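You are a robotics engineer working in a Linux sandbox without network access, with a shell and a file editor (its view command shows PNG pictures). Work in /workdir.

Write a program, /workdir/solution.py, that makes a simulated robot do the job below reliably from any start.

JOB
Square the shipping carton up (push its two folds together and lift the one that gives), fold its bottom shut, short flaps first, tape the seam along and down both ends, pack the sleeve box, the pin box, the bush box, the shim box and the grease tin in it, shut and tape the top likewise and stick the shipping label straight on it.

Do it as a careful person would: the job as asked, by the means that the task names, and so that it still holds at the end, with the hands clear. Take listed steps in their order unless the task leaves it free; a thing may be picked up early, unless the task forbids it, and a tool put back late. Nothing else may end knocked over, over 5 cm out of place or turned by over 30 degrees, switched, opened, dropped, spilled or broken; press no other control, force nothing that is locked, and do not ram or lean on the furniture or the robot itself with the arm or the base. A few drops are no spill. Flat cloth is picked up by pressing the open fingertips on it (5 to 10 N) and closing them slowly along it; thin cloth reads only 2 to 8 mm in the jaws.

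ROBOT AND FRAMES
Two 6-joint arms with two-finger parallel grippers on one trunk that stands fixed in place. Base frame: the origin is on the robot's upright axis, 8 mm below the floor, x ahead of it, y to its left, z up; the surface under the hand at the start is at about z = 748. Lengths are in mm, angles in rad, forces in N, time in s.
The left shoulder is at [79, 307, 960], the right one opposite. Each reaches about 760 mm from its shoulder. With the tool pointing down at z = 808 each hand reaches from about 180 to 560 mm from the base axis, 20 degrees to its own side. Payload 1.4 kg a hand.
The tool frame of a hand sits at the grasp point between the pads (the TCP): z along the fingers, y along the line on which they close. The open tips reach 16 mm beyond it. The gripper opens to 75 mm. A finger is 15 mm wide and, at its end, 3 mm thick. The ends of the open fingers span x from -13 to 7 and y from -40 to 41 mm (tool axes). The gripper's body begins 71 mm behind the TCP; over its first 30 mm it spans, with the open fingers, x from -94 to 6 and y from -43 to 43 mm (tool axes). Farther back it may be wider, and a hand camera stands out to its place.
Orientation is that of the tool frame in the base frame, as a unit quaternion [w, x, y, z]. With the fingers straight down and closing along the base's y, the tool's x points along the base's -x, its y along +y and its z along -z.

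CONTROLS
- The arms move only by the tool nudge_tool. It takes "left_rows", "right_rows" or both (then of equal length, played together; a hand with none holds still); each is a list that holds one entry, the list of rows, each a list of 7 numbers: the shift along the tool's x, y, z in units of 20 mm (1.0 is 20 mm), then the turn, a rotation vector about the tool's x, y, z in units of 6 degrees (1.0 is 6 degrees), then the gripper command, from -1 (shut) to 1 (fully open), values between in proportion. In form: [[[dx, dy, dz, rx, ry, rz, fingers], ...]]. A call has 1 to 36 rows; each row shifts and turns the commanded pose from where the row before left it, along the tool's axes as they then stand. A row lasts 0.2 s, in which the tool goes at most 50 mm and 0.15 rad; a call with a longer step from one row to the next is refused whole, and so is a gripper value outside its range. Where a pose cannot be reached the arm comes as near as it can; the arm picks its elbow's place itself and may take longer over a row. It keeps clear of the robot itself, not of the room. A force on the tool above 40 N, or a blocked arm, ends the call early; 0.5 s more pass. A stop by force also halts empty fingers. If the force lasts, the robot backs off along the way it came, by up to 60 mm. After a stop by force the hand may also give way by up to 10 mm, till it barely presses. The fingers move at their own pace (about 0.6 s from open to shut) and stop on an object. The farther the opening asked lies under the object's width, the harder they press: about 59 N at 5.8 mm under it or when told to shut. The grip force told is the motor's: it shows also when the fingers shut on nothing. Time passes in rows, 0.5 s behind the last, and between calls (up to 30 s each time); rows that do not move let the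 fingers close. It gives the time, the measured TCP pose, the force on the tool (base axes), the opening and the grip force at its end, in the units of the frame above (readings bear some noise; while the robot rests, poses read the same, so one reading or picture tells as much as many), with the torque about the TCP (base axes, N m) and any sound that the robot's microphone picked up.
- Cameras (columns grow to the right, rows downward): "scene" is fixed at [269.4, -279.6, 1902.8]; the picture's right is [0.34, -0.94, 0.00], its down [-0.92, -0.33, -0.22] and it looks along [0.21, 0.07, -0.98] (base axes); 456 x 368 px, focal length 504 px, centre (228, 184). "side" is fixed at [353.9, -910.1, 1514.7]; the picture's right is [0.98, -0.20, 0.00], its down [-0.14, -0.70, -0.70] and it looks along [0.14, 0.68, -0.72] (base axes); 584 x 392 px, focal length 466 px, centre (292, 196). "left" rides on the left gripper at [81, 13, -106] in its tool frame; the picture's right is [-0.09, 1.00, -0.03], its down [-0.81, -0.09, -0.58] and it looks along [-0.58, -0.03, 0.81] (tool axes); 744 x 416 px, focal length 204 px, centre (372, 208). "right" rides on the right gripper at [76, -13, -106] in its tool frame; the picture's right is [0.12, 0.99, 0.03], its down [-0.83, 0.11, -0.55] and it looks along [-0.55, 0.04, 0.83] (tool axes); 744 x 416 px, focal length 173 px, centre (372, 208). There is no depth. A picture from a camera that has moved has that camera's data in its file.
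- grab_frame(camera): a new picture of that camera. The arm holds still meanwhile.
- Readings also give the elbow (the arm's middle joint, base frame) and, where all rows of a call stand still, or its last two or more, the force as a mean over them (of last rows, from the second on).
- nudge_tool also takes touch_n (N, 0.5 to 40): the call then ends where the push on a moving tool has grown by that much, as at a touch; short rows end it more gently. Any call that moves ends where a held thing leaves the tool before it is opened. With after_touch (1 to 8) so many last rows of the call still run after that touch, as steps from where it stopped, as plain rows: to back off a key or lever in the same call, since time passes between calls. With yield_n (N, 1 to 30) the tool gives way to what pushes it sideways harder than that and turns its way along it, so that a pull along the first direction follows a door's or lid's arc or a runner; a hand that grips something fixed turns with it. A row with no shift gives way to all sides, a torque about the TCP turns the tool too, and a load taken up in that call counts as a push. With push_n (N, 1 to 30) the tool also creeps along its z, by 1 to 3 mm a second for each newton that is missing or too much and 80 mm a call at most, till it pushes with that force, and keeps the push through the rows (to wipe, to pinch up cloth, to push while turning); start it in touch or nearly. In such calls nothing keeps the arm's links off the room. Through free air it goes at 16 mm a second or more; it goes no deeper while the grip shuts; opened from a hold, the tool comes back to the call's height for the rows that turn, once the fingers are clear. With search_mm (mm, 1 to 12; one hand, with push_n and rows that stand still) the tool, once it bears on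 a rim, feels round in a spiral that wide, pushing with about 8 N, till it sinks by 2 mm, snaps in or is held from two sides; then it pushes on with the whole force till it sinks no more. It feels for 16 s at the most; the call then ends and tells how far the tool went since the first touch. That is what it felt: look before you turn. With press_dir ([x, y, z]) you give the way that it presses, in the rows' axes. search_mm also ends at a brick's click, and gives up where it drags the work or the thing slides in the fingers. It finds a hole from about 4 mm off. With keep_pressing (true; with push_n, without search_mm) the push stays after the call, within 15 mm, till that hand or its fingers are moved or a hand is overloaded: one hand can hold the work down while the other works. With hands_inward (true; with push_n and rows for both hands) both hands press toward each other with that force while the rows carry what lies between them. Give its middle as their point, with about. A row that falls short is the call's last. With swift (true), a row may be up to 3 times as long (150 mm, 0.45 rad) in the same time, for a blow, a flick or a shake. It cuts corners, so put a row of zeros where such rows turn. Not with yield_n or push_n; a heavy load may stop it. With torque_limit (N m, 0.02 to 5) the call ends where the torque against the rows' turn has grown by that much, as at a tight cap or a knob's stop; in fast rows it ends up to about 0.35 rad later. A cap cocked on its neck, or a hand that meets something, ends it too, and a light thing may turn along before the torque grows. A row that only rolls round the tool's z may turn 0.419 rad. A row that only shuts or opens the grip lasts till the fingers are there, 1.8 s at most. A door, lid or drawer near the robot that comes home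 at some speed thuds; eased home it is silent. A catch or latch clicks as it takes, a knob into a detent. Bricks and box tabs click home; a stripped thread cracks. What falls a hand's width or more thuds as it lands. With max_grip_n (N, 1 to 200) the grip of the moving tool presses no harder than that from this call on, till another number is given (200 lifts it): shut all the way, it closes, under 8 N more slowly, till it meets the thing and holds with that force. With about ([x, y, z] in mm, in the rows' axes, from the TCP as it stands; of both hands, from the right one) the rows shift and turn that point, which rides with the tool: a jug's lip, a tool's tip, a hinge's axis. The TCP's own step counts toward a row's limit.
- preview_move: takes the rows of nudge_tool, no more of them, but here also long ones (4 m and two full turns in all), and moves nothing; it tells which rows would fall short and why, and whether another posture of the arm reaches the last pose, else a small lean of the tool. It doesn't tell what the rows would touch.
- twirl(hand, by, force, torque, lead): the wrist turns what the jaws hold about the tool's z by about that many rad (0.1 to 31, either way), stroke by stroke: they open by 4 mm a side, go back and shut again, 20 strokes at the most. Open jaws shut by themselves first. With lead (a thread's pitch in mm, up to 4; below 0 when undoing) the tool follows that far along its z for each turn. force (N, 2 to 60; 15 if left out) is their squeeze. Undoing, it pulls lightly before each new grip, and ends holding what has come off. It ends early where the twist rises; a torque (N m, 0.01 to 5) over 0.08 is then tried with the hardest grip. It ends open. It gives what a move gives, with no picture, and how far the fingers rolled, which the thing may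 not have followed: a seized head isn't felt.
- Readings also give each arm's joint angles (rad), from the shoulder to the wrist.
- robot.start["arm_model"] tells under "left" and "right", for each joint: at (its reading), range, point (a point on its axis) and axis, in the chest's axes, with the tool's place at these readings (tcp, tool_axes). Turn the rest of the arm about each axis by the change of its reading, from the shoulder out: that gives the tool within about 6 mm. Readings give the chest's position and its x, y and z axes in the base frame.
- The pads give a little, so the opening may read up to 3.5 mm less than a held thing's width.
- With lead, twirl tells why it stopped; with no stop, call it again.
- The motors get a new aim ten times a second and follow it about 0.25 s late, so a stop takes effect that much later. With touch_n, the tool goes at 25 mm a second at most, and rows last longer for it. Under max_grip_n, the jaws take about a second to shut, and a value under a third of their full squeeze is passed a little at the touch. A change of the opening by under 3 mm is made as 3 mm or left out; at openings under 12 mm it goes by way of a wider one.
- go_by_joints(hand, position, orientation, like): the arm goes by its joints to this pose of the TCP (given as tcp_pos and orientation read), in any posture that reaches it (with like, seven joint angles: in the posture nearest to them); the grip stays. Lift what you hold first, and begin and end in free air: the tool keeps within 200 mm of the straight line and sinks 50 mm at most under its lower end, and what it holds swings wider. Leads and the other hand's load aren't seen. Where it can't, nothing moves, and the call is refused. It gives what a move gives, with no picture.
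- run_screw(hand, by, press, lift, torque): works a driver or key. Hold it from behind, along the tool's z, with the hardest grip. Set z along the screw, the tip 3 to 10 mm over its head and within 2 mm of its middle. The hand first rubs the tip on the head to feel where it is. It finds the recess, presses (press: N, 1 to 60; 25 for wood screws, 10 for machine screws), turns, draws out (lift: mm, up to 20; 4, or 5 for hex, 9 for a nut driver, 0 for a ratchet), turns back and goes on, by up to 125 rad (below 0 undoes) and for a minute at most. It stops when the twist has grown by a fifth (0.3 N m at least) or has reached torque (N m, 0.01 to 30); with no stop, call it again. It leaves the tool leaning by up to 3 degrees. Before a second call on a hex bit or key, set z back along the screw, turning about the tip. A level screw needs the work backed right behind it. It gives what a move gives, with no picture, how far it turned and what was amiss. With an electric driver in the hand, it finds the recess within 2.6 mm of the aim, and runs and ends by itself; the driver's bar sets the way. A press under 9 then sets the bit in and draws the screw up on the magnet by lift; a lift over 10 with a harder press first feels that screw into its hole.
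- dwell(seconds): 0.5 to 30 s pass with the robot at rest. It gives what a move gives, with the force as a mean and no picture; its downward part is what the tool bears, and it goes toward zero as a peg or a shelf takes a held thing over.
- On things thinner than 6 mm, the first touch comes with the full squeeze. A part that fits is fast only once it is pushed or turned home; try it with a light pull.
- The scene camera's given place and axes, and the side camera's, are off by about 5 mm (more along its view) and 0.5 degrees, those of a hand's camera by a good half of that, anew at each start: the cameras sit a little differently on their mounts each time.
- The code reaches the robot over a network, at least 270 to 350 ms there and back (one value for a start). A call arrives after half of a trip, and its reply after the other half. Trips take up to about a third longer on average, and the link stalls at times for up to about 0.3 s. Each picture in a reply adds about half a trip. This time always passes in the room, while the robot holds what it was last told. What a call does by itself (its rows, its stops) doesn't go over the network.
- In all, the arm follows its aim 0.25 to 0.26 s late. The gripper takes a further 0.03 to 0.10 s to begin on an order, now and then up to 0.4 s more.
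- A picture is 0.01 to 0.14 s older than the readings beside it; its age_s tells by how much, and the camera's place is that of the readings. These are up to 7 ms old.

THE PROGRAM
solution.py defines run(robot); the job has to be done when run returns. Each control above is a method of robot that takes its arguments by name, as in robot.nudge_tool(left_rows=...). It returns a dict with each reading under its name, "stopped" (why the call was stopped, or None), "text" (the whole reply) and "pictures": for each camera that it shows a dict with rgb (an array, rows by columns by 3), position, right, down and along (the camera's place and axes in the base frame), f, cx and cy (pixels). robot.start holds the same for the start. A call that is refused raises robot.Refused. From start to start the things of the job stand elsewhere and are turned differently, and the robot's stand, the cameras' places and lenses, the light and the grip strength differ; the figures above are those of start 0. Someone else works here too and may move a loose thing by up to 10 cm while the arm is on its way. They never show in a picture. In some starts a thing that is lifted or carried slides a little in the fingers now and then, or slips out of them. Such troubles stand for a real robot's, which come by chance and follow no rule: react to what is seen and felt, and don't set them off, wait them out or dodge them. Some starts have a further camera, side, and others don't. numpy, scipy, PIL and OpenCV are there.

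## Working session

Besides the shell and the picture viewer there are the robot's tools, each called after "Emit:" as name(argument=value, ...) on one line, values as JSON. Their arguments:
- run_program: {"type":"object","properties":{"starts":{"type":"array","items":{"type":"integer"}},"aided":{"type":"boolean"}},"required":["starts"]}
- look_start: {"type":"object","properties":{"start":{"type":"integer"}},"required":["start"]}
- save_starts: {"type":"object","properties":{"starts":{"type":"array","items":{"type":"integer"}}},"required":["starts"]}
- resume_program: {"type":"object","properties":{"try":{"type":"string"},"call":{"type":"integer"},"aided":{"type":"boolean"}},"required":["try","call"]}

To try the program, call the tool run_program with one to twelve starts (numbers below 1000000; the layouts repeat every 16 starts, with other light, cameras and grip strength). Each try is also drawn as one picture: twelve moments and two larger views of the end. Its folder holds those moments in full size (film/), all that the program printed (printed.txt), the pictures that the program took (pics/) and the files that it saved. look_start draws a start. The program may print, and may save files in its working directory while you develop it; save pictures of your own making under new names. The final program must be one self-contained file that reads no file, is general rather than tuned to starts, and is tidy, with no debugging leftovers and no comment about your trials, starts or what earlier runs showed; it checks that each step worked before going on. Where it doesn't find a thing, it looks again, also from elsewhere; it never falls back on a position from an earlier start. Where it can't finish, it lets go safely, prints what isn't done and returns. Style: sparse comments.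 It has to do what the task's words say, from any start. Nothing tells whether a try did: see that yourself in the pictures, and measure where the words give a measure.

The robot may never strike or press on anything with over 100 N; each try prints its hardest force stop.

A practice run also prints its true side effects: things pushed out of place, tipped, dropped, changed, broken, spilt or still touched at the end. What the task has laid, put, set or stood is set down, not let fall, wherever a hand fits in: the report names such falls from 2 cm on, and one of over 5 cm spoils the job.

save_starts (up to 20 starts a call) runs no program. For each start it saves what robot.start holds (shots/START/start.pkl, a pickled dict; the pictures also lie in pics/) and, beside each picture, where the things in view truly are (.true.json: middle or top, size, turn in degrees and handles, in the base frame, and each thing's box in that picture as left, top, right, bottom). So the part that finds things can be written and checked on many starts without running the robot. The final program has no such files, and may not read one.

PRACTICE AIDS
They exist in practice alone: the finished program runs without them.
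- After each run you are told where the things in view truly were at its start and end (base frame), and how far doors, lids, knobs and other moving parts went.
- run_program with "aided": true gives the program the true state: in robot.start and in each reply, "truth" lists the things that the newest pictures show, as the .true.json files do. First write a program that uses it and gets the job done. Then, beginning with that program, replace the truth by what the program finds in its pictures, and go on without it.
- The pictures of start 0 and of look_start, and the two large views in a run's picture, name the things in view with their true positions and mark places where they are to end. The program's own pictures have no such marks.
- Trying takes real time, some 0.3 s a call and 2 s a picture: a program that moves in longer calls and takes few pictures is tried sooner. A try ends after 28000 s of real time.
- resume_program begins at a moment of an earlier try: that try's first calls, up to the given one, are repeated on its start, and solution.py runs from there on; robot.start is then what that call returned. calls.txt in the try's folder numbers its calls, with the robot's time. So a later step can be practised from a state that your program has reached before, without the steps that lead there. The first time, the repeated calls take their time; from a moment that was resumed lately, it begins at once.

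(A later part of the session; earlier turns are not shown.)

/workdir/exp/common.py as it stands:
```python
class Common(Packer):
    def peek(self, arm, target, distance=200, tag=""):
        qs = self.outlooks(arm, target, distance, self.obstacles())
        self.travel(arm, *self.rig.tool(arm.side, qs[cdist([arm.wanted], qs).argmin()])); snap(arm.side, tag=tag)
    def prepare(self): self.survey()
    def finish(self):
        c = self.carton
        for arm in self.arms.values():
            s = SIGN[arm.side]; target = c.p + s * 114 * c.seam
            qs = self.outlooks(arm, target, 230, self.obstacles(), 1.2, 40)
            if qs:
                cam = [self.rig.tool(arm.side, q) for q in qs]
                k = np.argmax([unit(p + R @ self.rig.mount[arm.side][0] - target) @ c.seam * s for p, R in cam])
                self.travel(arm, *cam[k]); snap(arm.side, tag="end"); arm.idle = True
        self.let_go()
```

```bash
cd /workdir && grep -n "shaded" -r src/ && cat tools/hoverbench.py && cat /tmp/b.py
```

```text
src/things.py:130:    shaded = 0
src/things.py:160:                      (self.colour | self.shaded, self.ground | ROOM | PALE), (25, 18, 12, 7, 4, 3))
src/things.py:183:                      (self.colour | self.shaded, self.ground), (14, 10, 7, 5, 3.5, 2.5))
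src/things.py:222:    shaded, width, wide, play, holds = BROWN, 22, 60, 6 * DEG, ((20, -180, -32), (42, 180, 32))
src/vision.py:122:        shaded = np.minimum(np.abs(tint - 1.15 * (card - white) - 0.7 * (table - white)),
src/vision.py:124:        brown = (np.abs(self.tint - card) < 0.5 * step) | (shaded < 0.4 * step) & (self.light < 0.8 * usual)
exec(open('/workdir/tools/common.py').read())
src=open('/workdir/src/vision.py').read()
import textwrap
base=textwrap.dedent(src[src.index('    def colours(self):'):src.index('    def colours_at')])
def variant(*subs):
    s=base
    for a,b in subs: assert a in s,a;s=s.replace(a,b)
    g=dict(globals());exec(s,g);return g['colours']
T=('np.abs(tint) / step, self','np.abs(tint) / min(step, 0.18 + step / 2), self')
Y=('(np.abs(hue + 84) < 19) & (strength > 1.55)','(np.abs(hue + 84) < 19) & ((strength > 1.55) | (strength > 0.85) & (self.light > 1.25 * usual) & (np.angle(tint / (card - white)) < -0.2))')
VAR=[(variant(),0),(variant(T,Y),0),(variant(),BROWN),(variant(T,Y),BROWN)]
runs={}
for d in sorted(glob.glob('/workdir/runs/*/mark_prepare.pkl')):
    r,s=d.split('/')[-2].split('_start')
    if int(r)>=86 and len(glob.glob(os.path.dirname(d)+'/d/*.pkl'))>=26: runs[s]=f'{int(r)}:{s}'
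out=[]
for a in list(runs.values())[int(sys.argv[1])::2]:
    n,T0,J=state(a,'prepare');V=load(a)
    for v in V: v.rig=J.rig;v.p,v.R=J.rig.eye(v,J.rig.state)
    for side in SIGN: J.rig.learn_tints([v for v in V[:6] if v.name==side])
    for v in V[26:]:
        for it in J.items:
            t,t0=v.truth.get(it.name),T0.get(it.name)
            tip=J.rig.tool(v.name,v.joints)[0]
            if not t or not t0 or np.linalg.norm(vec(*t['centre'])-t0['centre'])>1.5 or np.linalg.norm(tip-it.p-78*EZ)>25 or v.opening<it.width+10: continue
            row=[]
            for f,sh in VAR:
                v.__dict__['colours']=f(v);g=copy.copy(it);g.shaded=sh;s=g.track([v]);row.append((s,*(g.p-it.p)[:2]))
            out.append((a,v.file,it.name,row))
pickle.dump(out,open(f'/tmp/hov{sys.argv[1]}.pkl','wb'))
import pickle,numpy as np
np.set_printoptions(precision=2,suppress=True,linewidth=200)
O=pickle.load(open('/tmp/hov0.pkl','rb'))+pickle.load(open('/tmp/hov1.pkl','rb'))
for nm in sorted({o[2] for o in O}):
    A=np.array([o[3] for o in O if o[2]==nm]);d=np.hypot(A[...,1],A[...,2])
    print(nm,len(A),'min',A[...,0].min(0),'p10',np.percentile(A[...,0],10,axis=0),'med',np.median(A[...,0],0),'rms',np.sqrt((d**2).mean(0)),'max',d.max(0))
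for o in O:
    A=np.array(o[3])
    if A[:,0].min()<0.33 or np.ptp(A[:,1:],axis=0).max()>3: print(*o[:3],A[:,0],np.hypot(A[:,1],A[:,2]).round(1))
```

```bash
cd /workdir && cat src/things.py && sed -n 1,114p src/vision.py
```

```text
CARD, LENGTH, WIDTH, FLAP, INSET = 3.7, 220.0, 150.0, 76.4, 3.0
HALF_HEIGHT = (48.1, 44.1, 48.1, 44.1)
CARTON_RIM = BROWN, ROOM


def panels(opening, flaps=np.zeros((2, 4))):
    """Walls and flaps, seen from the front wall's outer middle: x along it, y to the top, z to the back wall."""
    side = WIDTH * vec(math.cos(opening), 0, math.sin(opening))
    a, b = vec(-LENGTH / 2, 0, CARD), vec(LENGTH / 2, 0, CARD)
    creases = [a, b, b + side, a + side, a]
    bodies = []
    for k, half in enumerate(HALF_HEIGHT):
        run = creases[k + 1] - creases[k]
        along = unit(run)
        out = vec(along[2], 0, -along[0])
        bodies.append(block(creases[k] - half * EY, run, 2 * half * EY, CARD * out))
        for end, angles in zip((-EY, EY), flaps):
            c, s = math.cos(angles[k]), math.sin(angles[k])
            face = s * end + c * out
            bodies.append(block(creases[k] + INSET * along + half * end + CARD / 2 * (out - face),
                                run - 2 * INSET * along, FLAP * (c * end - s * out), CARD * face))
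    return np.array(bodies)


def flat_carton(x):
    return vec(x[0], x[1], 0) + panels(2 * DEG) @ turn(x[2] * EZ).T


def on_flap(hinge, angle, radius, off):
    (_, middle, out), c, s = hinge, math.cos(angle * DEG), math.sin(angle * DEG)
    return middle + radius * (c * EZ - s * out) + (CARD / 2 + off) * (s * EZ + c * out)


class Carton:
    """Its middle and axes (as in panels), its opening and its flaps: bottom, top by front, right, back, left."""

    def __init__(self, p, R, opening=2):
        self.p, self.R, self.opening, self.flaps = p, R, opening * DEG, np.zeros((2, 4))

    def bodies(self, opening=None, flaps=None):
        own = panels(self.opening if opening is None else opening, self.flaps if flaps is None else flaps)
        return self.p + (own - own[::3].mean((0, 1))) @ self.R.T

    def solid(self):
        bodies = self.bodies()
        return np.insert(np.linspace(bodies[:, :4:2], bodies[:, 4::2], 7).reshape(-1, 3), 3, 4, axis=1)

    def origin(self):
        return self.bodies()[0].mean(0) - CARD / 2 * self.R[:, 2]

    @property
    def lying(self):
        return abs(self.R[2, 1]) < 0.5

    @property
    def upper(self):
        return int(self.R[2, 1] > 0)

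    @property
    def seam(self):
        """The long direction, to the right."""
        return self.R[:, 0] * np.sign(-self.R[1, 0])

    @property
    def ahead(self):
        return cross(EZ, self.seam)

    def placed(self, x, y, heading, table, tip=0):
        """The same carton, tipped away (degrees) and set down elsewhere."""
        other = copy.copy(self)
        other.R = turn(self.turn_to(heading) * EZ) @ turn(-tip * DEG * self.seam) @ self.R
        other.p = vec(x, y, table + self.p[2] - other.bodies()[..., 2].min())
        return other

    def opened(self, degrees):
        other = copy.copy(self)
        other.opening = degrees * DEG
        other.p = self.p + self.origin() - other.origin()
        return other

    def turn_to(self, heading):
        return wrap(heading * DEG - math.atan2(self.ahead[1], self.ahead[0]))

    def hinge(self, toward):
        """The number of the upper flap that faces this way, its crease's point nearest the middle, and its normal."""
        walls = self.bodies()[::3]
        k = int(np.argmax((walls[:, 1] - walls[:, 0]) @ toward))
        out = unit(walls[k, 1] - walls[k, 0])
        return k, self.p + (walls[k].mean(0) - self.p) @ out * out + HALF_HEIGHT[k] * EZ, out

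    def cover(self, views, places, yaw=0.0):
        """From 1 where the views show card wherever the carton would be, with its middle at these places, to -1."""
        points = 0.92 * (self.solid()[:, :3] - self.p) @ turn(yaw * EZ).T
        found = evidence(views, places[..., None, :] + points, *CARTON_RIM, 2)
        return found.sum(-1) / (np.abs(found).sum(-1) + 10)

    def seek(self, views, reach=160):
        grid, yaws = level_grid(self.p, reach, 10), np.arange(-36, 37, 6) * DEG
        scores = np.array([self.cover(views, grid, yaw) for yaw in yaws])
        best = np.unravel_index(scores.argmax(), scores.shape)
        self.p, self.R = grid[best[1:]], turn(yaws[best[0]] * EZ) @ self.R

    def track(self, views, opening=0.05, flaps=0.0):
        def shape(x):
            bodies = (self.bodies(x[3], x[4:].reshape(2, 4)) - self.p) @ turn(x[2] * EZ).T
            return bodies + (x[0], x[1], -bodies[..., 2].min())

        guess = np.r_[self.p[:2], 0, self.opening, self.flaps.ravel()]
        spread = np.r_[15, 15, 0.15, opening, np.ravel(flaps + 0 * self.flaps)] + 1e-3
        x, seen = fit(views, shape, guess, spread, CARTON_RIM, (20, 14, 9, 6, 4, 2.5, 2.5))
        self.p = shape(x)[::3].mean((0, 1)) + views[0].rig.table * EZ
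        self.R, self.opening, self.flaps = turn(x[2] * EZ) @ self.R, x[3], x[4:].reshape(2, 4)
        return seen


def cuboid(x, y, z):
    low, high = np.transpose([x, y, z])
    return low + CORNERS * (high - low)


def cylinder(x, y, radius, z):
    angles = np.arange(20) * math.pi / 10
    return np.array([(x + radius * math.cos(a), y + radius * math.sin(a), end) for a in angles for end in z])


class Thing:
    """A rigid thing on the table. Its shape is what the arms keep off, its looks are what the cameras find."""

    grip, cell, ground, scale, guesses, astray, awkward_holds = 200, 5, TABLE | BROWN, 1.0, 1, False, None
    shaded = 0

    def bodies(self):
        return self.p + self.scale * np.array(self.shape) @ self.R.T

    def solid(self):
        return placed(self.balls, self.p, self.R)

    def moved(self, p, R):
        other = copy.copy(self)
        other.p, other.R = p, R
        return other

    def held(self, hold, opening, up=0):
        return self.p + self.R @ hold[0] + up * EZ, self.R @ hold[1], opening

    def field(self, views, points):
        return evidence(views, points, self.colour, self.ground, 2)

    def seat(self, view, p, R, hold):
        """How the thing sits between the fingers of the tool at this pose."""
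        def slid(x):
            axes = hold[1] @ turn(x[2] * EY)
            return hold[0] + axes @ (x[0], 0, x[1]), axes

        def shape(x):
            point, axes = slid(x)
            return [p - view.rig.table * EZ + (self.scale * body - point) @ axes @ R.T for body in self.looks]

        x, seen = fit([view], shape, (0, 0, 0), (6, 6, self.play),
                      (self.colour | self.shaded, self.ground | ROOM | PALE), (25, 18, 12, 7, 4, 3))
        note("  seat", x / (1, 1, DEG), round(seen, 2))
        return slid(x) if seen > 0.25 and (np.abs(x) > (3, 4, 2.5 * DEG)).any() else hold

    def top(self):
        low, high = self.looks[0].min(0), self.looks[0].max(0)
        return self.p + self.scale / 2 * (low + high + level_grid(EZ, 0.7, 0.14) * (high - low)) @ self.R.T

    def seek(self, views, centre, reach, allowed, yaws):
        """Takes the likeliest place within reach of a point, and tells how well it matches."""
        table = views[0].rig.table
        grid = level_grid(vec(*centre[:2], table + self.level), reach, self.cell)
        score, x, y, yaw = match(self.field(views, grid), grid, [self.scale * body for body in self.looks],
                                 yaws * DEG, allowed(grid))
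        self.p, self.R = vec(x, y, table), turn(yaw * EZ)
        return score

    def track(self, views, growth=0.0):
        """Refines the place by the outline, and tells which share of that is seen."""
        def shape(x):
            return [vec(x[0], x[1], 0) + x[3] * body @ (turn(x[2] * EZ) @ self.R).T for body in self.looks]

        x, seen = fit(views, shape, (*self.p[:2], 0, self.scale), (8, 8, 0.13, growth + 1e-4),
                      (self.colour | self.shaded, self.ground), (14, 10, 7, 5, 3.5, 2.5))
        self.p, self.R = vec(x[0], x[1], views[0].rig.table), turn(x[2] * EZ) @ self.R
        self.scale = np.clip(x[3], 0.91, 1.09)
        return seen - 2 * abs(x[3] - self.scale)


class Bench(Thing):
    """The table, with the wall to its left."""

    name, colour, ground, level, cell, yaws = "table", TABLE, ROOM | DARK | PALE, 0, 15, range(-20, 21, 2)
    looks = [cuboid((-350, 350), (-700, 700), (-25, 0))]
    shape = looks + [cuboid((-1000, 350), (900, 1000), (0, 900))]

    def inland(self, points):
        return ((350, 700) - np.abs((points - self.p) @ self.R)[..., :2]).min(-1)


class Leaflet(Thing):
    name, colour, ground, level, cell, yaws = "leaflet", PALE, ROOM, 8, 10, range(-130, -49, 4)
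    looks = [block(vec(-213, 0, 0), 426 * EX, vec(0, 152, 264), vec(0, 2.6, -1.5))]
    shape = looks + [cuboid((-213, 213), (25, 400), (0, 40))]


class Label(Thing):
    """The label on its feeder; it stands out toward -y."""

    name, colour, ground, level, cell, yaws = "label", PALE, ROOM | BROWN | DARK, 75, 4, range(-150, -29, 6)
    looks = [cuboid((-38, 38), (-57, 57), (75, 75.5))]
    shape = [cuboid((-60, 60), (-33, 85), (0, 75)), cuboid((-38, 38), (-57, -30), (73, 77))]

    def field(self, views, points):
        return (super().field(views, points) + evidence(views, points - 65 * EZ, DARK, TABLE | BROWN | PALE, 0.5)) / 2


ROLLER, HANDLE = vec(141.5, -50.5, 29), vec(-50, -17.5, 24)


class Gun(Thing):
    name, colour, level, yaws, guesses, weight = "tape gun", RED | ORANGE | YELLOW, 29, range(-180, 180, 6), 6, 4.1
    shaded, width, wide, play, holds = BROWN, 22, 60, 6 * DEG, ((20, -180, -32), (42, 180, 32))
    looks = [cuboid((-153, -27), (-28, -7), (10, 48)), cylinder(35, 7, 55, (4, 54)),
             block(vec(76, 43, 5), vec(66, -76, 0), vec(0.4, 0.3, 0), 48 * EZ)]
    shape = ([cuboid((-153, -18), (-29, -6), (0, 48)), cuboid((80, 154), (-62, -17), (0, 55))]
             + [vec(35, 7, 0) + cuboid((-55, 55), (-23, 23), (0, 57)) @ turn(a * DEG * EZ).T for a in (0, 45, 90, 135)])
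    balls = np.vstack([np.linspace((-140, -17, 29, 22), (-30, -17, 29, 22), 5),
                       [(*point, 18)
                        for point in cylinder(35, 7, 38, (19, 40)).reshape(10, 4, 3)[:, :2].reshape(-1, 3)],
                       [(x, y, z, 10) for x, y in ((141.5, -50.5), (122, -34), (100, -25)) for z in (12, 29, 46)]])

    def track(self, views, *doubts):
        seen = super().track(views, *doubts)
        handle = self.p + np.linspace((-145, -17.5, 29), (-60, -17.5, 29), 12) @ self.R.T
        return seen * (1 + evidence(views, handle, RED | ORANGE, YELLOW | self.ground).mean()) / 2

    @staticmethod
    def hold(tilt, heading, lean=0):
        return HANDLE, hand(EX, 20, lean, 180) if heading > 0 else hand(EX, tilt, lean)


class Item(Thing):
    grip, level, cell, play, holds = 15, 15, 3, DEG, ((-20, -180, -14), (48, 180, 14))
    awkward_holds = (-25, -180, -22), (58, 180, 22)

    def __init__(self, name, size, hue, weight):
        self.name, self.usual_size, self.hue, self.weight = name, vec(*size), hue, weight
        self.round = size[0] == size[1]
        self.colour, (self.yaws, self.guesses) = hue | PALE, ([0], 1) if self.round else (range(0, 180, 9), 4)
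        self.shape = [(CORNERS - (0.5, 0.5, 0)) * size]
        self.looks = [cylinder(0, 0, size[0] / 2, (0, size[2]))] if self.round else self.shape

    @property
    def size(self):
        return self.scale * self.usual_size

    @property
    def width(self):
        return self.size[1]

    @property
    def wide(self):
        return min(75, self.width + 22)

    @property
    def balls(self):
        radius = self.size[2] / 2
        grid = [np.linspace(-1, 1, 2 + int(length / 30)) * (length / 2 - 0.7 * radius) for length in self.size[:2]]
        return np.array([(x, y, radius, radius) for x in grid[0] for y in grid[1]])

    def field(self, views, points):
        body = evidence(views, points, self.colour, YELLOW | ORANGE | RED | BLUE | self.ground, 1.5)
        weight = np.maximum(body + 0.3, 0.01)
        tinted = cv2.blur(weight * evidence(views, points, self.hue, PALE), (15, 15)) / cv2.blur(weight, (15, 15))
        usual = 0.85 if self.round or self.hue == PALE else -0.15
        return np.minimum(body, 2.2 - 3 * np.abs(tinted - usual))

    def hold(self, tilt, heading, lean=0, offset=0):
        ahead = level(heading if self.round else 180 * (heading > 0))
        R = hand(ahead, tilt, lean)
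        point = (self.size[2] - 6 - abs(lean) / 5) * EZ + offset * (self.size[0] - self.size[1]) / 3.3 * ahead
        return point - R @ vec(-1, 0, 8), R


def goods():
    return [Item("shim box", (60, 44, 26), BLUE, 0.7), Item("grease tin", (50, 50, 30), RED | ORANGE, 0.7),
            Item("sleeve box", (86, 52, 28), YELLOW, 2.0), Item("pin box", (86, 44, 28), ORANGE | RED, 2.0),
            Item("bush box", (66, 52, 32), PALE, 2.0)]
VIEW_SLACK = [0.8] * 3 + [0.004] * 3
CORNERS = np.array([[i, j, k] for i in (0, 1) for j in (0, 1) for k in (0, 1)], float)
FINGER_CORNERS = np.array([(7, 3, 14), (-3, 0, 14), (-50, 0, -38), (-50, 0, -70), (7, 0, -70), (0, 30, -58)])
BROWN, TABLE, ROOM, PALE, DARK, YELLOW, ORANGE, RED, BLUE = (1 << k for k in range(9))


def block(origin, a, b, c):
    return origin + CORNERS @ np.array([a, b, c])


def camera_pose(picture):
    U, _, V = np.linalg.svd(np.array([picture["right"], picture["down"], picture["along"]]).T)
    return vec(*picture["position"]), U @ V


def median(tints):
    return complex(np.median(tints.real), np.median(tints.imag))


def cluster(values, centre, radii=(0.18, 0.12, 0.08, 0.06)):
    for radius in radii:
        near = values[np.abs(values - centre) < radius]
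        if len(near) > 100:
            centre = median(near)
    return centre


class Rig:
    """Estimates of the joints' offsets, the seats and tints of the cameras, and the table's height."""

    PART = {"left": slice(0, 17), "right": slice(17, 34)}

    def __init__(self, start):
        self.mount, self.tints = {}, {}
        for side in SIGN:
            p, R = forward(side, np.delete(start[side + "_joint angles"], 2))
            eye, axes = camera_pose(start["pictures"][side])
            self.mount[side] = R.T @ (eye - p), R.T @ axes
        arm = [0.02, 0.03, 0.04, 0.06, 0.03, 0.035, 3, 3, 4, 0.005, 0.005, 0.005, 4, 3, 3, 0.005, 0.006]
        trunk = np.zeros((5, 35))
        trunk[:, 12:17] = trunk[:, 29:34] = np.diag([12, 5, 5, 0.01, 0.025])
        self.state = np.r_[np.zeros(34), 740.0]
        self.weight = np.linalg.inv(np.diag(vec(*arm, *arm, 8) ** 2) + trunk.T @ trunk)

    @property
    def table(self):
        return self.state[-1]

    def tool(self, side, q, state=None, weight=None):
        """Where the tool truly is at these joint readings."""
        x = (self.state if state is None else state)[self.PART[side]]
        p, R = forward(side, q + x[:6] + GEAR_GIVE * (gravity(side, q) if weight is None else weight))
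        lean, foot = turn([x[15], x[16], 0]), vec(60, 0, 900)
        return foot + x[12:15] + lean @ (p - foot), lean @ R

    def forearm(self, side, q):
        x = self.state[self.PART[side]]
        lean, foot = turn([x[15], x[16], 0]), vec(60, 0, 900)
        return placed(arm_balls(side, q + x[:6])[7:-1], foot + x[12:15] - lean @ foot, lean)

    def posture(self, side, p, R, exact=True):
        """The joint readings at which the tool truly has this pose."""
        x = self.state[self.PART[side]]
        lean, foot = turn([x[15], x[16], 0]), vec(60, 0, 900)
        q = inverse(side, foot + lean.T @ (p - foot - x[12:15]), lean.T @ R) - x[:6]
        return q - GEAR_GIVE * gravity(side, q) if exact else q

    def learn_tints(self, views):
        tint, light = np.array([v.tint for v in views]), np.array([v.light for v in views])
        white = cluster(tint[light > np.percentile(light, 96)], 0.01 - 0.06j)
        top = vec(560, -170, self.table) + level_grid(0, 500, 5) * (0.4, 1, 0)
        shown = np.concatenate([view.tints_of(top) for view in views])
        warm, cold = shown[shown.real > white.real + 0.06], shown[shown.real < white.real]
        self.tints[views[0].name] = white, cluster(warm, white + 0.18 - 0.29j), cluster(cold, median(cold))

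    def eye(self, view, state):
        x = state[self.PART[view.name]]
        p, R = self.tool(view.name, view.joints, state, view.weight)
        seat, axes = self.mount[view.name]
        return p + R @ (seat + x[6:9]), R @ turn(x[9:12]) @ axes


class View:
    """A picture from a hand's camera."""

    def __init__(self, rig, name, picture, opening):
        self.rig, self.name, self.opening = rig, name, opening
        self.f, self.centre = picture["f"], vec(picture["cx"] - 0.5, picture["cy"] - 0.5)
        self.rgb = cv2.GaussianBlur(np.asarray(picture["rgb"], np.float32), (0, 0), 0.7)
        red, green, blue = np.moveaxis(np.log(self.rgb + 6), 2, 0)
        self.tint, self.light = red - green + 1j * (blue - green), self.rgb.mean(2)
        (seat, axes), (eye, sight) = rig.mount[name], camera_pose(picture)
        R = sight @ axes.T
        self.joints = inverse(name, eye - R @ seat, R)
        self.weight = gravity(name, self.joints)
        self.p, self.R = rig.eye(self, rig.state)

    def mask(self, bodies):
        filled = np.zeros(self.light.shape, np.uint8)
        for body in bodies:
            cv2.fillConvexPoly(filled, cv2.convexHull(np.rint(self.project(body)).astype(np.int32)), 1)
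        return filled > 0

    def past_hand(self):
        (p, R), finger = self.rig.tool(self.name, self.joints), FINGER_CORNERS + self.opening / 2 * EY
        parts = finger, finger * (1, -1, 1), block(vec(-97, -43, -95), 100 * EX, 86 * EY, 28 * EZ)
        return ~self.mask(p + part @ R.T for part in parts)

    def tints_of(self, points):
        pixels = self.project(points)
        index = tuple(np.rint(pixels[self.shows(pixels)]).astype(int).T[::-1])
        return self.tint[index][self.past_hand()[index] * self.light[index] > 30]
```

```bash
cd /workdir && sed -n 192,274p src/vision.py && cat src/sight.py src/main.py
```

```text
                found += [(first + i, first + j, (k + 0.5) / count, *normal) for k in range(count)]
        first += len(body)
    found = np.array(found).reshape(-1, 5)
    pixels = view.project(between(np.vstack(bodies), found)) + vec(0.05, 5)[:, None, None] * found[:, 3:]
    keep = view.shows(pixels[0], 3)
    for normals, distances in hulls:
        keep &= (pixels @ normals.T - distances).max(2).min(0) > 0
    return found[keep]


def between(corners, marks):
    a, b = corners[..., marks[:, 0].astype(int), :], corners[..., marks[:, 1].astype(int), :]
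    return a + marks[:, 2:3] * (b - a)


def find_edges(view, pixels, normals, reach, rim):
    """How far along each normal the nearest fitting edge lies, and whether there is one."""
    steps = np.arange(-math.ceil(reach) - 3, math.ceil(reach) + 3.1, 0.5)
    lines = pixels[:, None] + steps[:, None] * normals[:, None]
    colours, kinds = view.sample(lines), view.colours_at(lines)
    inner, outer = colours[:, :-12], colours[:, 12:]
    slope = ((colours[:, 4:-8] - colours[:, 8:-4]) * (inner - outer)).sum(2)
    slope /= np.linalg.norm(inner - outer, axis=2) + 1
    peak = (kinds[:, 1:-13] & rim[0] > 0) & (kinds[:, 13:-1] & rim[1] > 0) & (kinds[:, 13:-1] & rim[0] == 0)
    peak &= (slope[:, 1:-1] >= slope[:, :-2]) & (slope[:, 1:-1] > slope[:, 2:])
    best = (peak * slope[:, 1:-1] / (1 + (steps[7:-7] / reach) ** 2)).argmax(1)
    rows = np.arange(len(pixels))
    before, top, after = (slope[rows, best + k] for k in range(3))
    return steps[best + 7] + 0.25 * (before - after) / np.minimum(before - 2 * top + after, -1e-3), peak[rows, best]


def fit(views, shape, guess, spread, rim, reaches, learn=False):
    """Fits the parameters of a shape, and with learn the rig's, to its outline; gives them and the share seen."""
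    rig, guess = views[0].rig, np.asarray(guess, float)
    size, fixed = len(guess), len(rig.state)
    start = np.r_[rig.state, guess, np.zeros(6 * len(views))]
    prior = np.diag(np.r_[np.full(fixed, 1e-3), spread, VIEW_SLACK * len(views)] ** -2.0)
    if learn:
        prior[:fixed, :fixed] = rig.weight
    x, own = start.copy(), slice(fixed, fixed + size)
    for reach in reaches:
        table = x[fixed - 1] * EZ
        bodies = [body + table for body in shape(x[own])]
        corners = np.vstack(bodies)
        motion = np.array([0 * corners + EZ] + [(np.vstack(shape(x[own] + d)) + table - corners) / 1e-4
                                                for d in 1e-4 * np.eye(size)])
        systems, seen, expected = [], 0, 1
        for k, view in enumerate(views):
            free = fixed + size + 6 * k + np.arange(6)
            part = np.arange(fixed)[rig.PART[view.name] if learn else slice(0)]
            p, R = rig.eye(view, x)
            nudged = [rig.eye(view, x[:fixed] + 1e-5 * (np.arange(fixed) == i)) for i in part]
            twists = np.reshape([np.r_[p2 - p, (R2 @ R.T)[(2, 0, 1), (1, 2, 0)]] for p2, R2 in nudged], (-1, 6)) / 1e-5
            view.p, view.R = p + x[free[:3]], turn(x[free[3:]]) @ R
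            marks = outline(view, bodies)
            if not len(marks):
                continue
            pixels = view.project(between(corners, marks))
            sides = view.colours_at(pixels + vec(-3, 3)[:, None, None] * marks[:, 3:])
            expected += 0.2 * len(marks) + 0.8 * (sides & (rim[0] | rim[1]) > 0).all(0).sum()
            miss, found = find_edges(view, pixels, marks[:, 3:], reach, rim)
            marks, miss = marks[found], miss[found]
            seen += np.sum(np.abs(miss) < 1.2)
            arm = between(corners, marks) - view.p
            d = arm @ view.R
            pull = np.c_[marks[:, 3:], -(marks[:, 3:] * d[:, :2]).sum(1) / d[:, 2]] * view.f / d[:, 2:] @ view.R.T
            by_eye = -np.c_[pull, np.cross(arm, pull)]
            J = np.c_[by_eye @ twists.T, (between(motion, marks) * pull).sum(2).T, by_eye]
            systems.append((np.r_[part, fixed - 1:fixed + size, free], J, miss))
        step = np.zeros(len(x))
        for scale in (reach, reach / 2, reach / 4, reach / 5):
            H, g = prior.copy(), prior @ (start - x)
            for index, J, miss in systems:
                weight = 1 / (1 + ((miss - J @ step[index]) / scale) ** 2) / max(0.7, reach / 5) ** 2
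                H[np.ix_(index, index)] += J.T * weight @ J
                g[index] += J.T @ (weight * miss)
            step = np.linalg.solve(H, g)
        x += step
    if learn:
        rig.state, rig.weight = x[:fixed], np.linalg.inv(np.linalg.inv(H)[:fixed, :fixed])
    for view in views:
        view.p, view.R = rig.eye(view, rig.state)
    return x[own], seen / expected
MIDDLE = vec(520, -170, 0)


class Observer(Planner):
    def __init__(self, robot):
        super().__init__(robot)
        self.bench, self.leaflet, self.label, self.gun, self.items = Bench(), Leaflet(), Label(), Gun(), goods()
        self.standing, self.carton = [], None

    def obstacles(self, *without):
        without += self.left.load, self.right.load
        return [body for thing in self.standing if thing not in without for body in thing.bodies()]

    def loose(self):
        return [thing for thing in (self.gun, *self.items)
                if thing in self.standing and thing not in (self.left.load, self.right.load)]

    def view(self, camera):
        """A new picture. Things in whose place it shows bare table have gone astray."""
        view = View(self.rig, camera, self.robot.grab_frame(camera=camera)["pictures"][camera], self.arms[camera].gap)
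        for thing in self.loose():
            thing.astray |= evidence([view], thing.top(), thing.colour, TABLE).mean() < -0.55
        return view

    def look_for_strays(self):
        for thing in self.loose():
            if thing.astray:
                note("ASTRAY", thing.name)
                self.locate(thing)

    def outlooks(self, arm, target, distance, blocks, slant=0.5, count=60):
        """Free postures from which the arm's camera looks down at the target, past the fingers."""
        seat, axes = self.rig.mount[arm.side]
        clearance, chance, found = self.judge(arm, blocks), np.random.default_rng(0), []
        for _ in range(150 * count):
            sight = unit(vec(*chance.normal(0, slant, 2), -1))
            R = frame(sight, chance.normal(size=3)) @ turn(vec(-0.33, 0, 0) + chance.normal(0, 0.06, 3)) @ axes.T
            eye = target - distance * chance.uniform(0.85, 1.2) * sight
            q = self.rig.posture(arm.side, eye - R @ seat, R, exact=False)
            if margin(q) > 0.12 and clearance(q) > 30:
                found.append(q)
                if len(found) == count:
                    break
        return found

    def view_from(self, arm, q, blocks=None):
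        self.travel(arm, *self.rig.tool(arm.side, q), blocks=blocks)
        arm.idle = True
        return self.view(arm.side)

    def look_at(self, target, distance):
        """Two views of the target, by both hands where they can."""
        views = []
        for arm in (self.right, self.left) * 2:
            wanted = len(views) < 2 and not arm.load
            choices = wanted and self.outlooks(arm, target, distance, self.obstacles(), count=15)
            if choices:
                apart = 1.8 * any(view.name == arm.side for view in views)
                views.append(self.view_from(arm, choices[np.abs(cdist([arm.wanted], choices) - apart).argmin()]))
        return views or self.sweep()

    def sweep(self):
        """Pictures of the whole table from high up."""
        if self.standing:
            self.withdraw(self.left, self.right)
        views = []
        for turned, tilt in ((-1, 20), (0, 8), (1, 20)):
            headings = {"left": 33 * turned - 16, "right": 40 * turned - 3}
            self.swing(**{side: (vec(60, -300 * SIGN[side], 1000 + 2 * tilt) + 290 * level(heading),
                                 hand(level(0.6 * heading), tilt), 0) for side, heading in headings.items()})
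            views += [self.view(side) for side in SIGN]
        self.left.idle = self.right.idle = True
        return views

    def calibrate(self):
        """Looks at the flat carton from many postures, and learns from its outline where the hands truly are."""
        rig, views = self.rig, self.sweep()
        for side in SIGN:
            rig.learn_tints([view for view in views if view.name == side])
        grid = level_grid(MIDDLE + rig.table * EZ, 600, 10)
        _, *flat = match(evidence(views, grid, *CARTON_RIM), grid, flat_carton((0, 0, 0)), np.arange(-175, 0, 5) * DEG)
        prior, reaches = (rig.state, rig.weight), (30, 30, 25, 20, 12, 8, 5, 3, 2.5, 2.5)
        flat, seen = fit(views, flat_carton, flat, (30, 30, 0.1), CARTON_RIM, reaches, True)
        if seen < 0.4:
            raise Failure("the flat carton is not to be seen")
        self.find(self.bench, views, reach=1100)
        self.find(self.leaflet, views)
        blocks = [*(self.bench.bodies() + 90 * EZ), *(self.leaflet.bodies() - 30 * EX)]
        middle = flat_carton(flat).mean((0, 1)) + rig.table * EZ
        for arm in (self.right, self.left):
            choices = np.array(self.outlooks(arm, middle, 330, blocks, 0.6, 150))
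            picked = [choices[0]]
            while len(picked) < 10:
                picked.append(choices[cdist(choices, picked, w=(9, 2, 1, 1, 1, 0.4)).min(1).argmax()])
            while picked:
                views.append(self.view_from(arm, picked.pop(cdist([arm.wanted], picked).argmin()), blocks))
            self.withdraw(arm)
        rig.state, rig.weight = prior
        flat, seen = fit(views, flat_carton, flat, (30, 30, 0.1), CARTON_RIM, reaches, True)
        note("flat", flat / (1, 1, DEG), round(seen, 2), round(rig.table, 1))
        R = turn(flat[2] * EZ)
        self.carton = Carton(vec(*flat[:2], rig.table) + R @ vec(75, 0, 6.3), R)
        return views

    def survey(self):
        prior = self.rig.state, self.rig.weight
        for _ in range(3):
            self.rig.state, self.rig.weight = prior
            views = self.calibrate()
            latest = copy.copy(self.carton)
            stayed = latest.track(views[-2:])
            note("stayed", round(stayed, 2), latest.p - self.carton.p)
            if stayed > 0.5 and np.linalg.norm(latest.p - self.carton.p) < 5:
                break
        self.standing.append(self.carton)
        self.find(self.bench, views, reach=1100)
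        for thing in (self.leaflet, self.label, self.gun, *self.items):
            if not self.find(thing, views):
                self.locate(thing)

    def find(self, thing, views, centre=MIDDLE, reach=700):
        def allowed(grid):
            if thing is self.bench:
                return True
            balls = np.c_[grid.reshape(-1, 3)[:, :2], np.full((grid.size // 3, 2), (self.rig.table + 13, 12))]
            free = Room(self.obstacles(thing)).distances(balls).reshape(grid.shape[:2]) > 0
            return free & (self.bench.inland(grid) > 0)

        guesses = []
        for yaws in np.array_split(thing.yaws, thing.guesses):
            guess = copy.copy(thing)
            guess.scale = 1.0
            guesses.append((guess.seek(views, centre, reach, allowed, yaws),
                            guess.track(views, 0.04 * (thing in self.items)), guess))
        if len(guesses) > 4: note("  guesses", np.round([g[:2] for g in guesses], 2).tolist())
        score, seen, best = max(guesses, key=lambda guess: sum(guess[:2]))
        vars(thing).update(vars(best), astray=False)
        note(" ", thing.name, vec(*thing.p[:2], turn_of(thing.R)[2] / DEG), f"{score:.2f} {seen:.2f} {thing.scale:.3f}")
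        found = score > 0.15 and seen > 0.28 or thing is self.bench
        if found and thing not in self.standing:
            self.standing.append(thing)
        return found

    def locate(self, thing):
        """Looks for a thing round its last place, and then over the whole table."""
        last = thing.p
        for distance, reach in ((260, 140), (380, 300)):
            if self.find(thing, self.look_at(last, distance), last, reach):
                return
        if not self.find(thing, self.sweep()):
            raise Failure(f"the {thing.name} is not to be found")

    def watch(self, *others, **doubts):
        """Finds the carton in the state that it should have, or in one of the others."""
        for distance in (330, 420):
            views = self.look_at(self.carton.p, distance)
            guesses = [copy.copy(carton) for carton in (self.carton, self.carton, *others)]
            for guess in guesses[1:]:
                guess.seek(views)
            seen = [guess.track(views, **doubts) + 0.04 * (guess is guesses[0]) for guess in guesses]
            best = guesses[np.argmax(seen)]
            note("watch", best.p, (best.p - self.carton.p)[:2], round(turn_of(best.R @ self.carton.R.T)[2] / DEG, 1), round(best.opening / DEG, 1), (best.flaps[best.upper] / DEG).round(), np.round(seen, 2).tolist(), ang("w"))
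            if max(seen) > 0.45:
                return vars(self.carton).update(vars(best))
        raise Failure("the carton is not to be made out")
def run(robot):
    packer = Packer(robot)
    steps = [("finding the things", packer.survey), ("clearing a place", packer.lay_out),
             ("squaring the carton", packer.square), ("standing it up", packer.stand_up),
             ("folding the bottom", packer.shut), ("taping the bottom", packer.seal_bottom),
             ("turning it over", packer.turn_over), ("packing", packer.pack), ("folding the top", packer.shut),
             ("taping the top", packer.seal_top), ("labelling", packer.stick_label)]
    for k, (_, step) in enumerate(steps):
        try:
            step()
            packer.anchor()
        except Exception as trouble:
            print(f"Stopped because {trouble}. Not done: {', '.join(name for name, _ in steps[k:])}.")
            break
    packer.let_go()
```

```bash
cd /workdir && cat src/handle.py
```

```text
def persistent(step):
    """Repeats a step with a thing that was moved or has slipped."""
    def repeat(self, thing, *arguments, **options):
        for left in range(4, -1, -1):
            try:
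                return step(self, thing, *arguments, **options)
            except Missed as trouble:
                note("MISSED", trouble)
                self.recover(thing)
                if not left:
                    raise Failure(trouble)
    return repeat


def cubes(balls):
    return list(balls[:, None, :3] + (2 * CORNERS - 1) * balls[:, None, 3:])


class Handler(Observer):
    reserved, rehearsing = (), False

    def fixtures(self):
        return [*self.bench.bodies(), *self.leaflet.bodies(), *self.label.bodies()]

    def arrange(self, plan, low, high, what, path=(), least=0.0):
        """Chooses the style of a plan, and moves things aside that cramp it or lie in the carton's path."""
        if self.rehearsing:
            raise Rehearsal(plan, low, high)
        self.clear(path)
        found = self.search(plan, low, high, self.obstacles(self.carton), (0.7, 0.5, 0.35))
        if found[0] < 0.5:
            free = self.search(plan, low, high, self.fixtures())
            if free[0] >= least and (free[0] > found[0] + 0.15 or found[0] < least):
                self.clear([*path, *cubes(np.vstack([self.swept(plan(*free[1:]), side) for side in SIGN]))])
                found = free
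        return self.adopt(plan, found, what, least)

    def site(self, carton, step, low, high, enough=0.55, wish=lambda *way: 1):
        """The least shift and turn (degrees) of an imagined carton that gives a step room."""
        ghost, fixtures, solid = copy.copy(self), self.fixtures(), carton.solid()
        ghost.carton, ghost.rehearsing = carton, True
        try:
            step(ghost)
        except Rehearsal as rehearsal:
            plan, *ranges = rehearsal.args

        def elsewhere(x, y, yaw, *style):
            R = turn(yaw * DEG * EZ)
            p = carton.p + (x, y, 0) - R @ carton.p
            yield 0.8 - math.hypot(x, y, 4 * yaw) / 500
            yield wish(x, y, yaw)
            if x or y or yaw:
                yield (Room(fixtures[1:]).distance(placed(solid, p, R)) - 5) / 15
                yield (self.bench.inland(p + R @ carton.p) - 84) / 15
            for step in plan(*style):
                if isinstance(step, tuple):
                    poses = {side: (p + R @ pose[0], R @ pose[1], *pose[2:]) for side, pose in step[1].items()}
                    step = p + np.reshape(step[0], (-1, 8, 3)) @ R.T, poses
                yield step

        if wish(0, 0, 0) >= enough and self.search(plan, *ranges, fixtures, (enough, enough))[0] >= enough:
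            return np.zeros(3)
        found = self.search(elsewhere, (*low, *ranges[0]), (*high, *ranges[1]), fixtures, (0.5, 0.4, 0.3, 0.2))
        note("site", vec(*found[1:4]), round(found[0], 2))
        return vec(*found[1:4])

    def clear(self, blocks, spared=None, **options):
        self.look_for_strays()
        for thing in self.loose():
            if len(blocks) and thing is not spared and Room(blocks).distance(thing.solid()) < 12:
                self.set_aside(thing, blocks, **options)

    def set_aside(self, thing, blocks=(), **options):
        zone = Room(blocks, self.reserved)
        self.carry(thing, lambda place: [(zone.distance(place.solid()) - 12) / 25], **options)

    def approach(self, arm, place, hold):
        for up in (50, 0):
            yield place.bodies()[1:], {arm.side: place.held(hold, place.wide, up)}

    def confirm(self, arm, thing):
        expected = thing.p
        seen = thing.track([self.view(arm.side)])
        note("  hover", round(seen, 2), thing.p - expected)
        if seen < 0.2 or np.linalg.norm(thing.p - expected) > 15:
            raise Missed(f"the {thing.name} has moved")

    def take(self, arm, thing, hold):
        self.travel(arm, *thing.held(hold, thing.wide, 50))
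        self.confirm(arm, thing)
        self.go(arm, thing.held(hold, thing.wide, 24), speed=60, rest=1)
        self.settle(arm, within=2)
        if self.go(arm, thing.held(hold, thing.wide), speed=50, rest=1) or arm.p[2] > arm.aim[0][2] + 8:
            raise Missed(f"the fingers do not get round the {thing.name}")
        note("  down", arm.p - arm.aim[0])
        self.settle(arm, within=2)
        self.grip(arm, 0, rest=6, max_grip_n=thing.grip)
        if abs(arm.gap - thing.width) > 7:
            raise Missed(f"the {thing.name} is not between the fingers")
        if thing is self.gun:
            self.silhouette = self.shape_of(thing, arm)
        p, R = arm.aim
        arm.load, arm.hold, arm.burden = thing, hold, (thing.weight, (thing.bodies().mean((0, 1)) - p) @ R)
        arm.carried = placed(thing.balls, -hold[0] @ hold[1], hold[1].T)
        self.go(arm, at(p + 25 * EZ), speed=50, rest=1)
        note("  took", round(arm.gap - thing.width, 1), arm.p - arm.aim[0], inhand(arm))
        if thing is self.gun and arm.relief() > 0.53:
            self.give_up_hold(arm, thing)

    def shape_of(self, thing, arm):
        view = self.view(arm.side)
        return view.mask(thing.bodies()) & (view.colours & thing.colour > 0)

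    def raise_gun(self, arm):
        """Lifts the gun clear of the table, and sees that it still fills the picture as it did when gripped."""
        self.go(arm, self.gun.held(arm.hold, 0, 80), rest=1)
        bare = self.view(arm.side).colours[self.silhouette] & ROOM > 0
        note("  raised", bare.size, round(bare.mean(), 3), arm.p - arm.aim[0], inhand(arm))
        if bare.sum() > 0.07 * bare.size:
            self.give_up_hold(arm, self.gun)

    def give_up_hold(self, arm, thing):
        self.put(arm, thing, thing.wide)
        raise Missed(f"the {thing.name} has slid in the fingers")

    def check_hold(self, arm):
        arm.hold = arm.load.seat(self.view(arm.side), arm.p, arm.R, arm.hold)

    def put(self, arm, goal, opening):
        self.go(arm, goal.held(arm.hold, 0, 10), speed=60, rest=1)
        if arm.p[2] < arm.aim[0][2] + 14:
            self.settle(arm, within=2)
            self.go(arm, goal.held(arm.hold, 0, -2), speed=20)
        arm.load.p, arm.load.R = goal.p, goal.R
        arm.unload()
        self.go(arm, at(), rest=1)
        note("  put", arm.p - arm.aim[0])
        self.release(arm, opening)
        self.go(arm, at(arm.aim[0] + 42 * EZ), speed=60)
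        arm.idle = True

    def recover(self, thing):
        for arm in self.arms.values():
            if arm.load is thing and arm.gap < thing.width - 9:
                arm.unload()
                thing.p = vec(*arm.p[:2], self.rig.table)
            elif not arm.idle and not arm.load and arm.p[2] < self.rig.table + 55:
                self.release(arm, thing.wide)
                self.go(arm, at(arm.aim[0] + 45 * EZ), speed=60)
        for arm in self.arms.values():
            self.go(arm, at(push=NO_PUSH))
            arm.idle, arm.edge = True, FINGER_EDGE
        if thing not in (self.left.load, self.right.load):
            self.locate(thing)

    @persistent
    def carry(self, thing, wish, more=((), ()), near=None, leeway=(300, 480, 180), insist=True):
        """Moves a thing to a free place on the table at which the wish, a plan with more style, is comfortable."""
        self.look_for_strays()
        others, near = Room(self.obstacles(thing, self.bench)), near or thing

        def spot(x, y, yaw):
            return thing.moved(vec(near.p[0] + x, near.p[1] + y, self.rig.table), turn(yaw * DEG * EZ) @ near.R)

        def pick(*grip):
            yield 0.92 - 0.65 * math.sqrt(abs(grip[2]) / thing.holds[1][2])
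            if not arm.load:
                yield from self.approach(arm, thing, thing.hold(*grip))

        def plan(tilt, heading, lean, x, y, yaw, *style):
            goal = spot(x, y, yaw)
            yield 1.05 - math.hypot(x, y) / 1000
            yield (self.bench.inland(goal.bodies()).min() - 3) / 20
            yield (others.distance(goal.solid()) - 8) / 15
            yield from wish(goal, *style)
            yield from self.approach(arm, goal, arm.hold if arm.load else thing.hold(tilt, heading, lean))
            yield from pick(tilt, heading, lean)

        arms, reached = sorted(self.arms.values(), key=lambda arm: SIGN[arm.side] * (thing.p[1] + 120)), False
        for arm in [arm for arm in arms if arm.load is thing] or [arm for arm in arms if not arm.load]:
            low, high = (*thing.holds[0], *-vec(*leeway), *more[0]), (*thing.holds[1], *leeway, *more[1])
            carried, arm.carried = arm.carried, np.zeros((0, 4))
            found = self.search(pick, *thing.holds, self.obstacles(thing), (0.2, 0.2))
            if found[0] >= 0.2:
                reached, found = True, self.search(plan, low, high, self.obstacles(thing))
            arm.carried = carried
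            if reached and found[0] < 0.2: note("cannot", thing.name + arm.side, round(found[0], 2))
            if found[0] >= 0.2:
                break
        else:
            if insist and not arm.load:
                self.clear(self.reserved if reached else cubes(thing.solid() + (0, 0, 0, 25)), thing, insist=False)
                thing.holds = thing.awkward_holds or thing.holds
                return self.carry(thing, wish, more, near, leeway, False)
            raise NoRoom(f"there is no room to move the {thing.name}")
        style = self.adopt(plan, found, f"move the {thing.name}")
        goal = spot(*style[3:6])
        if not arm.load:
            self.take(arm, thing, thing.hold(*style[:3]))
        self.travel(arm, *goal.held(arm.hold, 0, 40))
        self.check_hold(arm)
        self.put(arm, goal, thing.wide)

    def fetch(self, thing, hold, headings, blocks=()):
        """Takes a thing with the right hand; where it lies awkwardly it is first moved, to beyond the blocks."""
        zone = Room(blocks, self.carton.bodies())

        def pick(place, heading):
            yield from self.approach(self.right, place, hold(heading))

        def wish(place, heading):
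            yield (zone.distance(place.solid()) - 12) / 25
            yield from pick(place, heading)

        plan, more = functools.partial(pick, thing), (headings[:1], headings[1:])
        for attempt in range(3):
            found = self.search(plan, *more, self.obstacles(thing))
            if found[0] > 0.15 or attempt == 2:
                break
            self.carry(thing, wish, more)
        heading, = self.adopt(plan, found, f"take the {thing.name}")
        self.take(self.right, thing, hold(heading))

    def put_back(self, thing, home):
        def wish(place, *grip):
            for end in (place, home):
                yield from self.approach(self.right, end, thing.hold(*grip))

        restore = functools.partial(self.carry, thing, lambda place: [], near=home, leeway=(12, 12, 7), insist=False)
        try:
            restore()
        except NoRoom:
            self.carry(thing, wish, thing.holds)
            restore()

    def let_go(self):
        """Sets down what is held and takes the hands away."""
        regardless = contextlib.suppress(Failure, self.robot.Refused)
        for arm in self.arms.values():
            with regardless:
                self.go(arm, at(push=NO_PUSH))
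            arm.idle, arm.edge = True, FINGER_EDGE
        for arm in self.arms.values():
            with regardless:
                if arm.load:
                    self.set_aside(arm.load)
            with regardless:
                if self.standing:
                    self.withdraw(arm)
```

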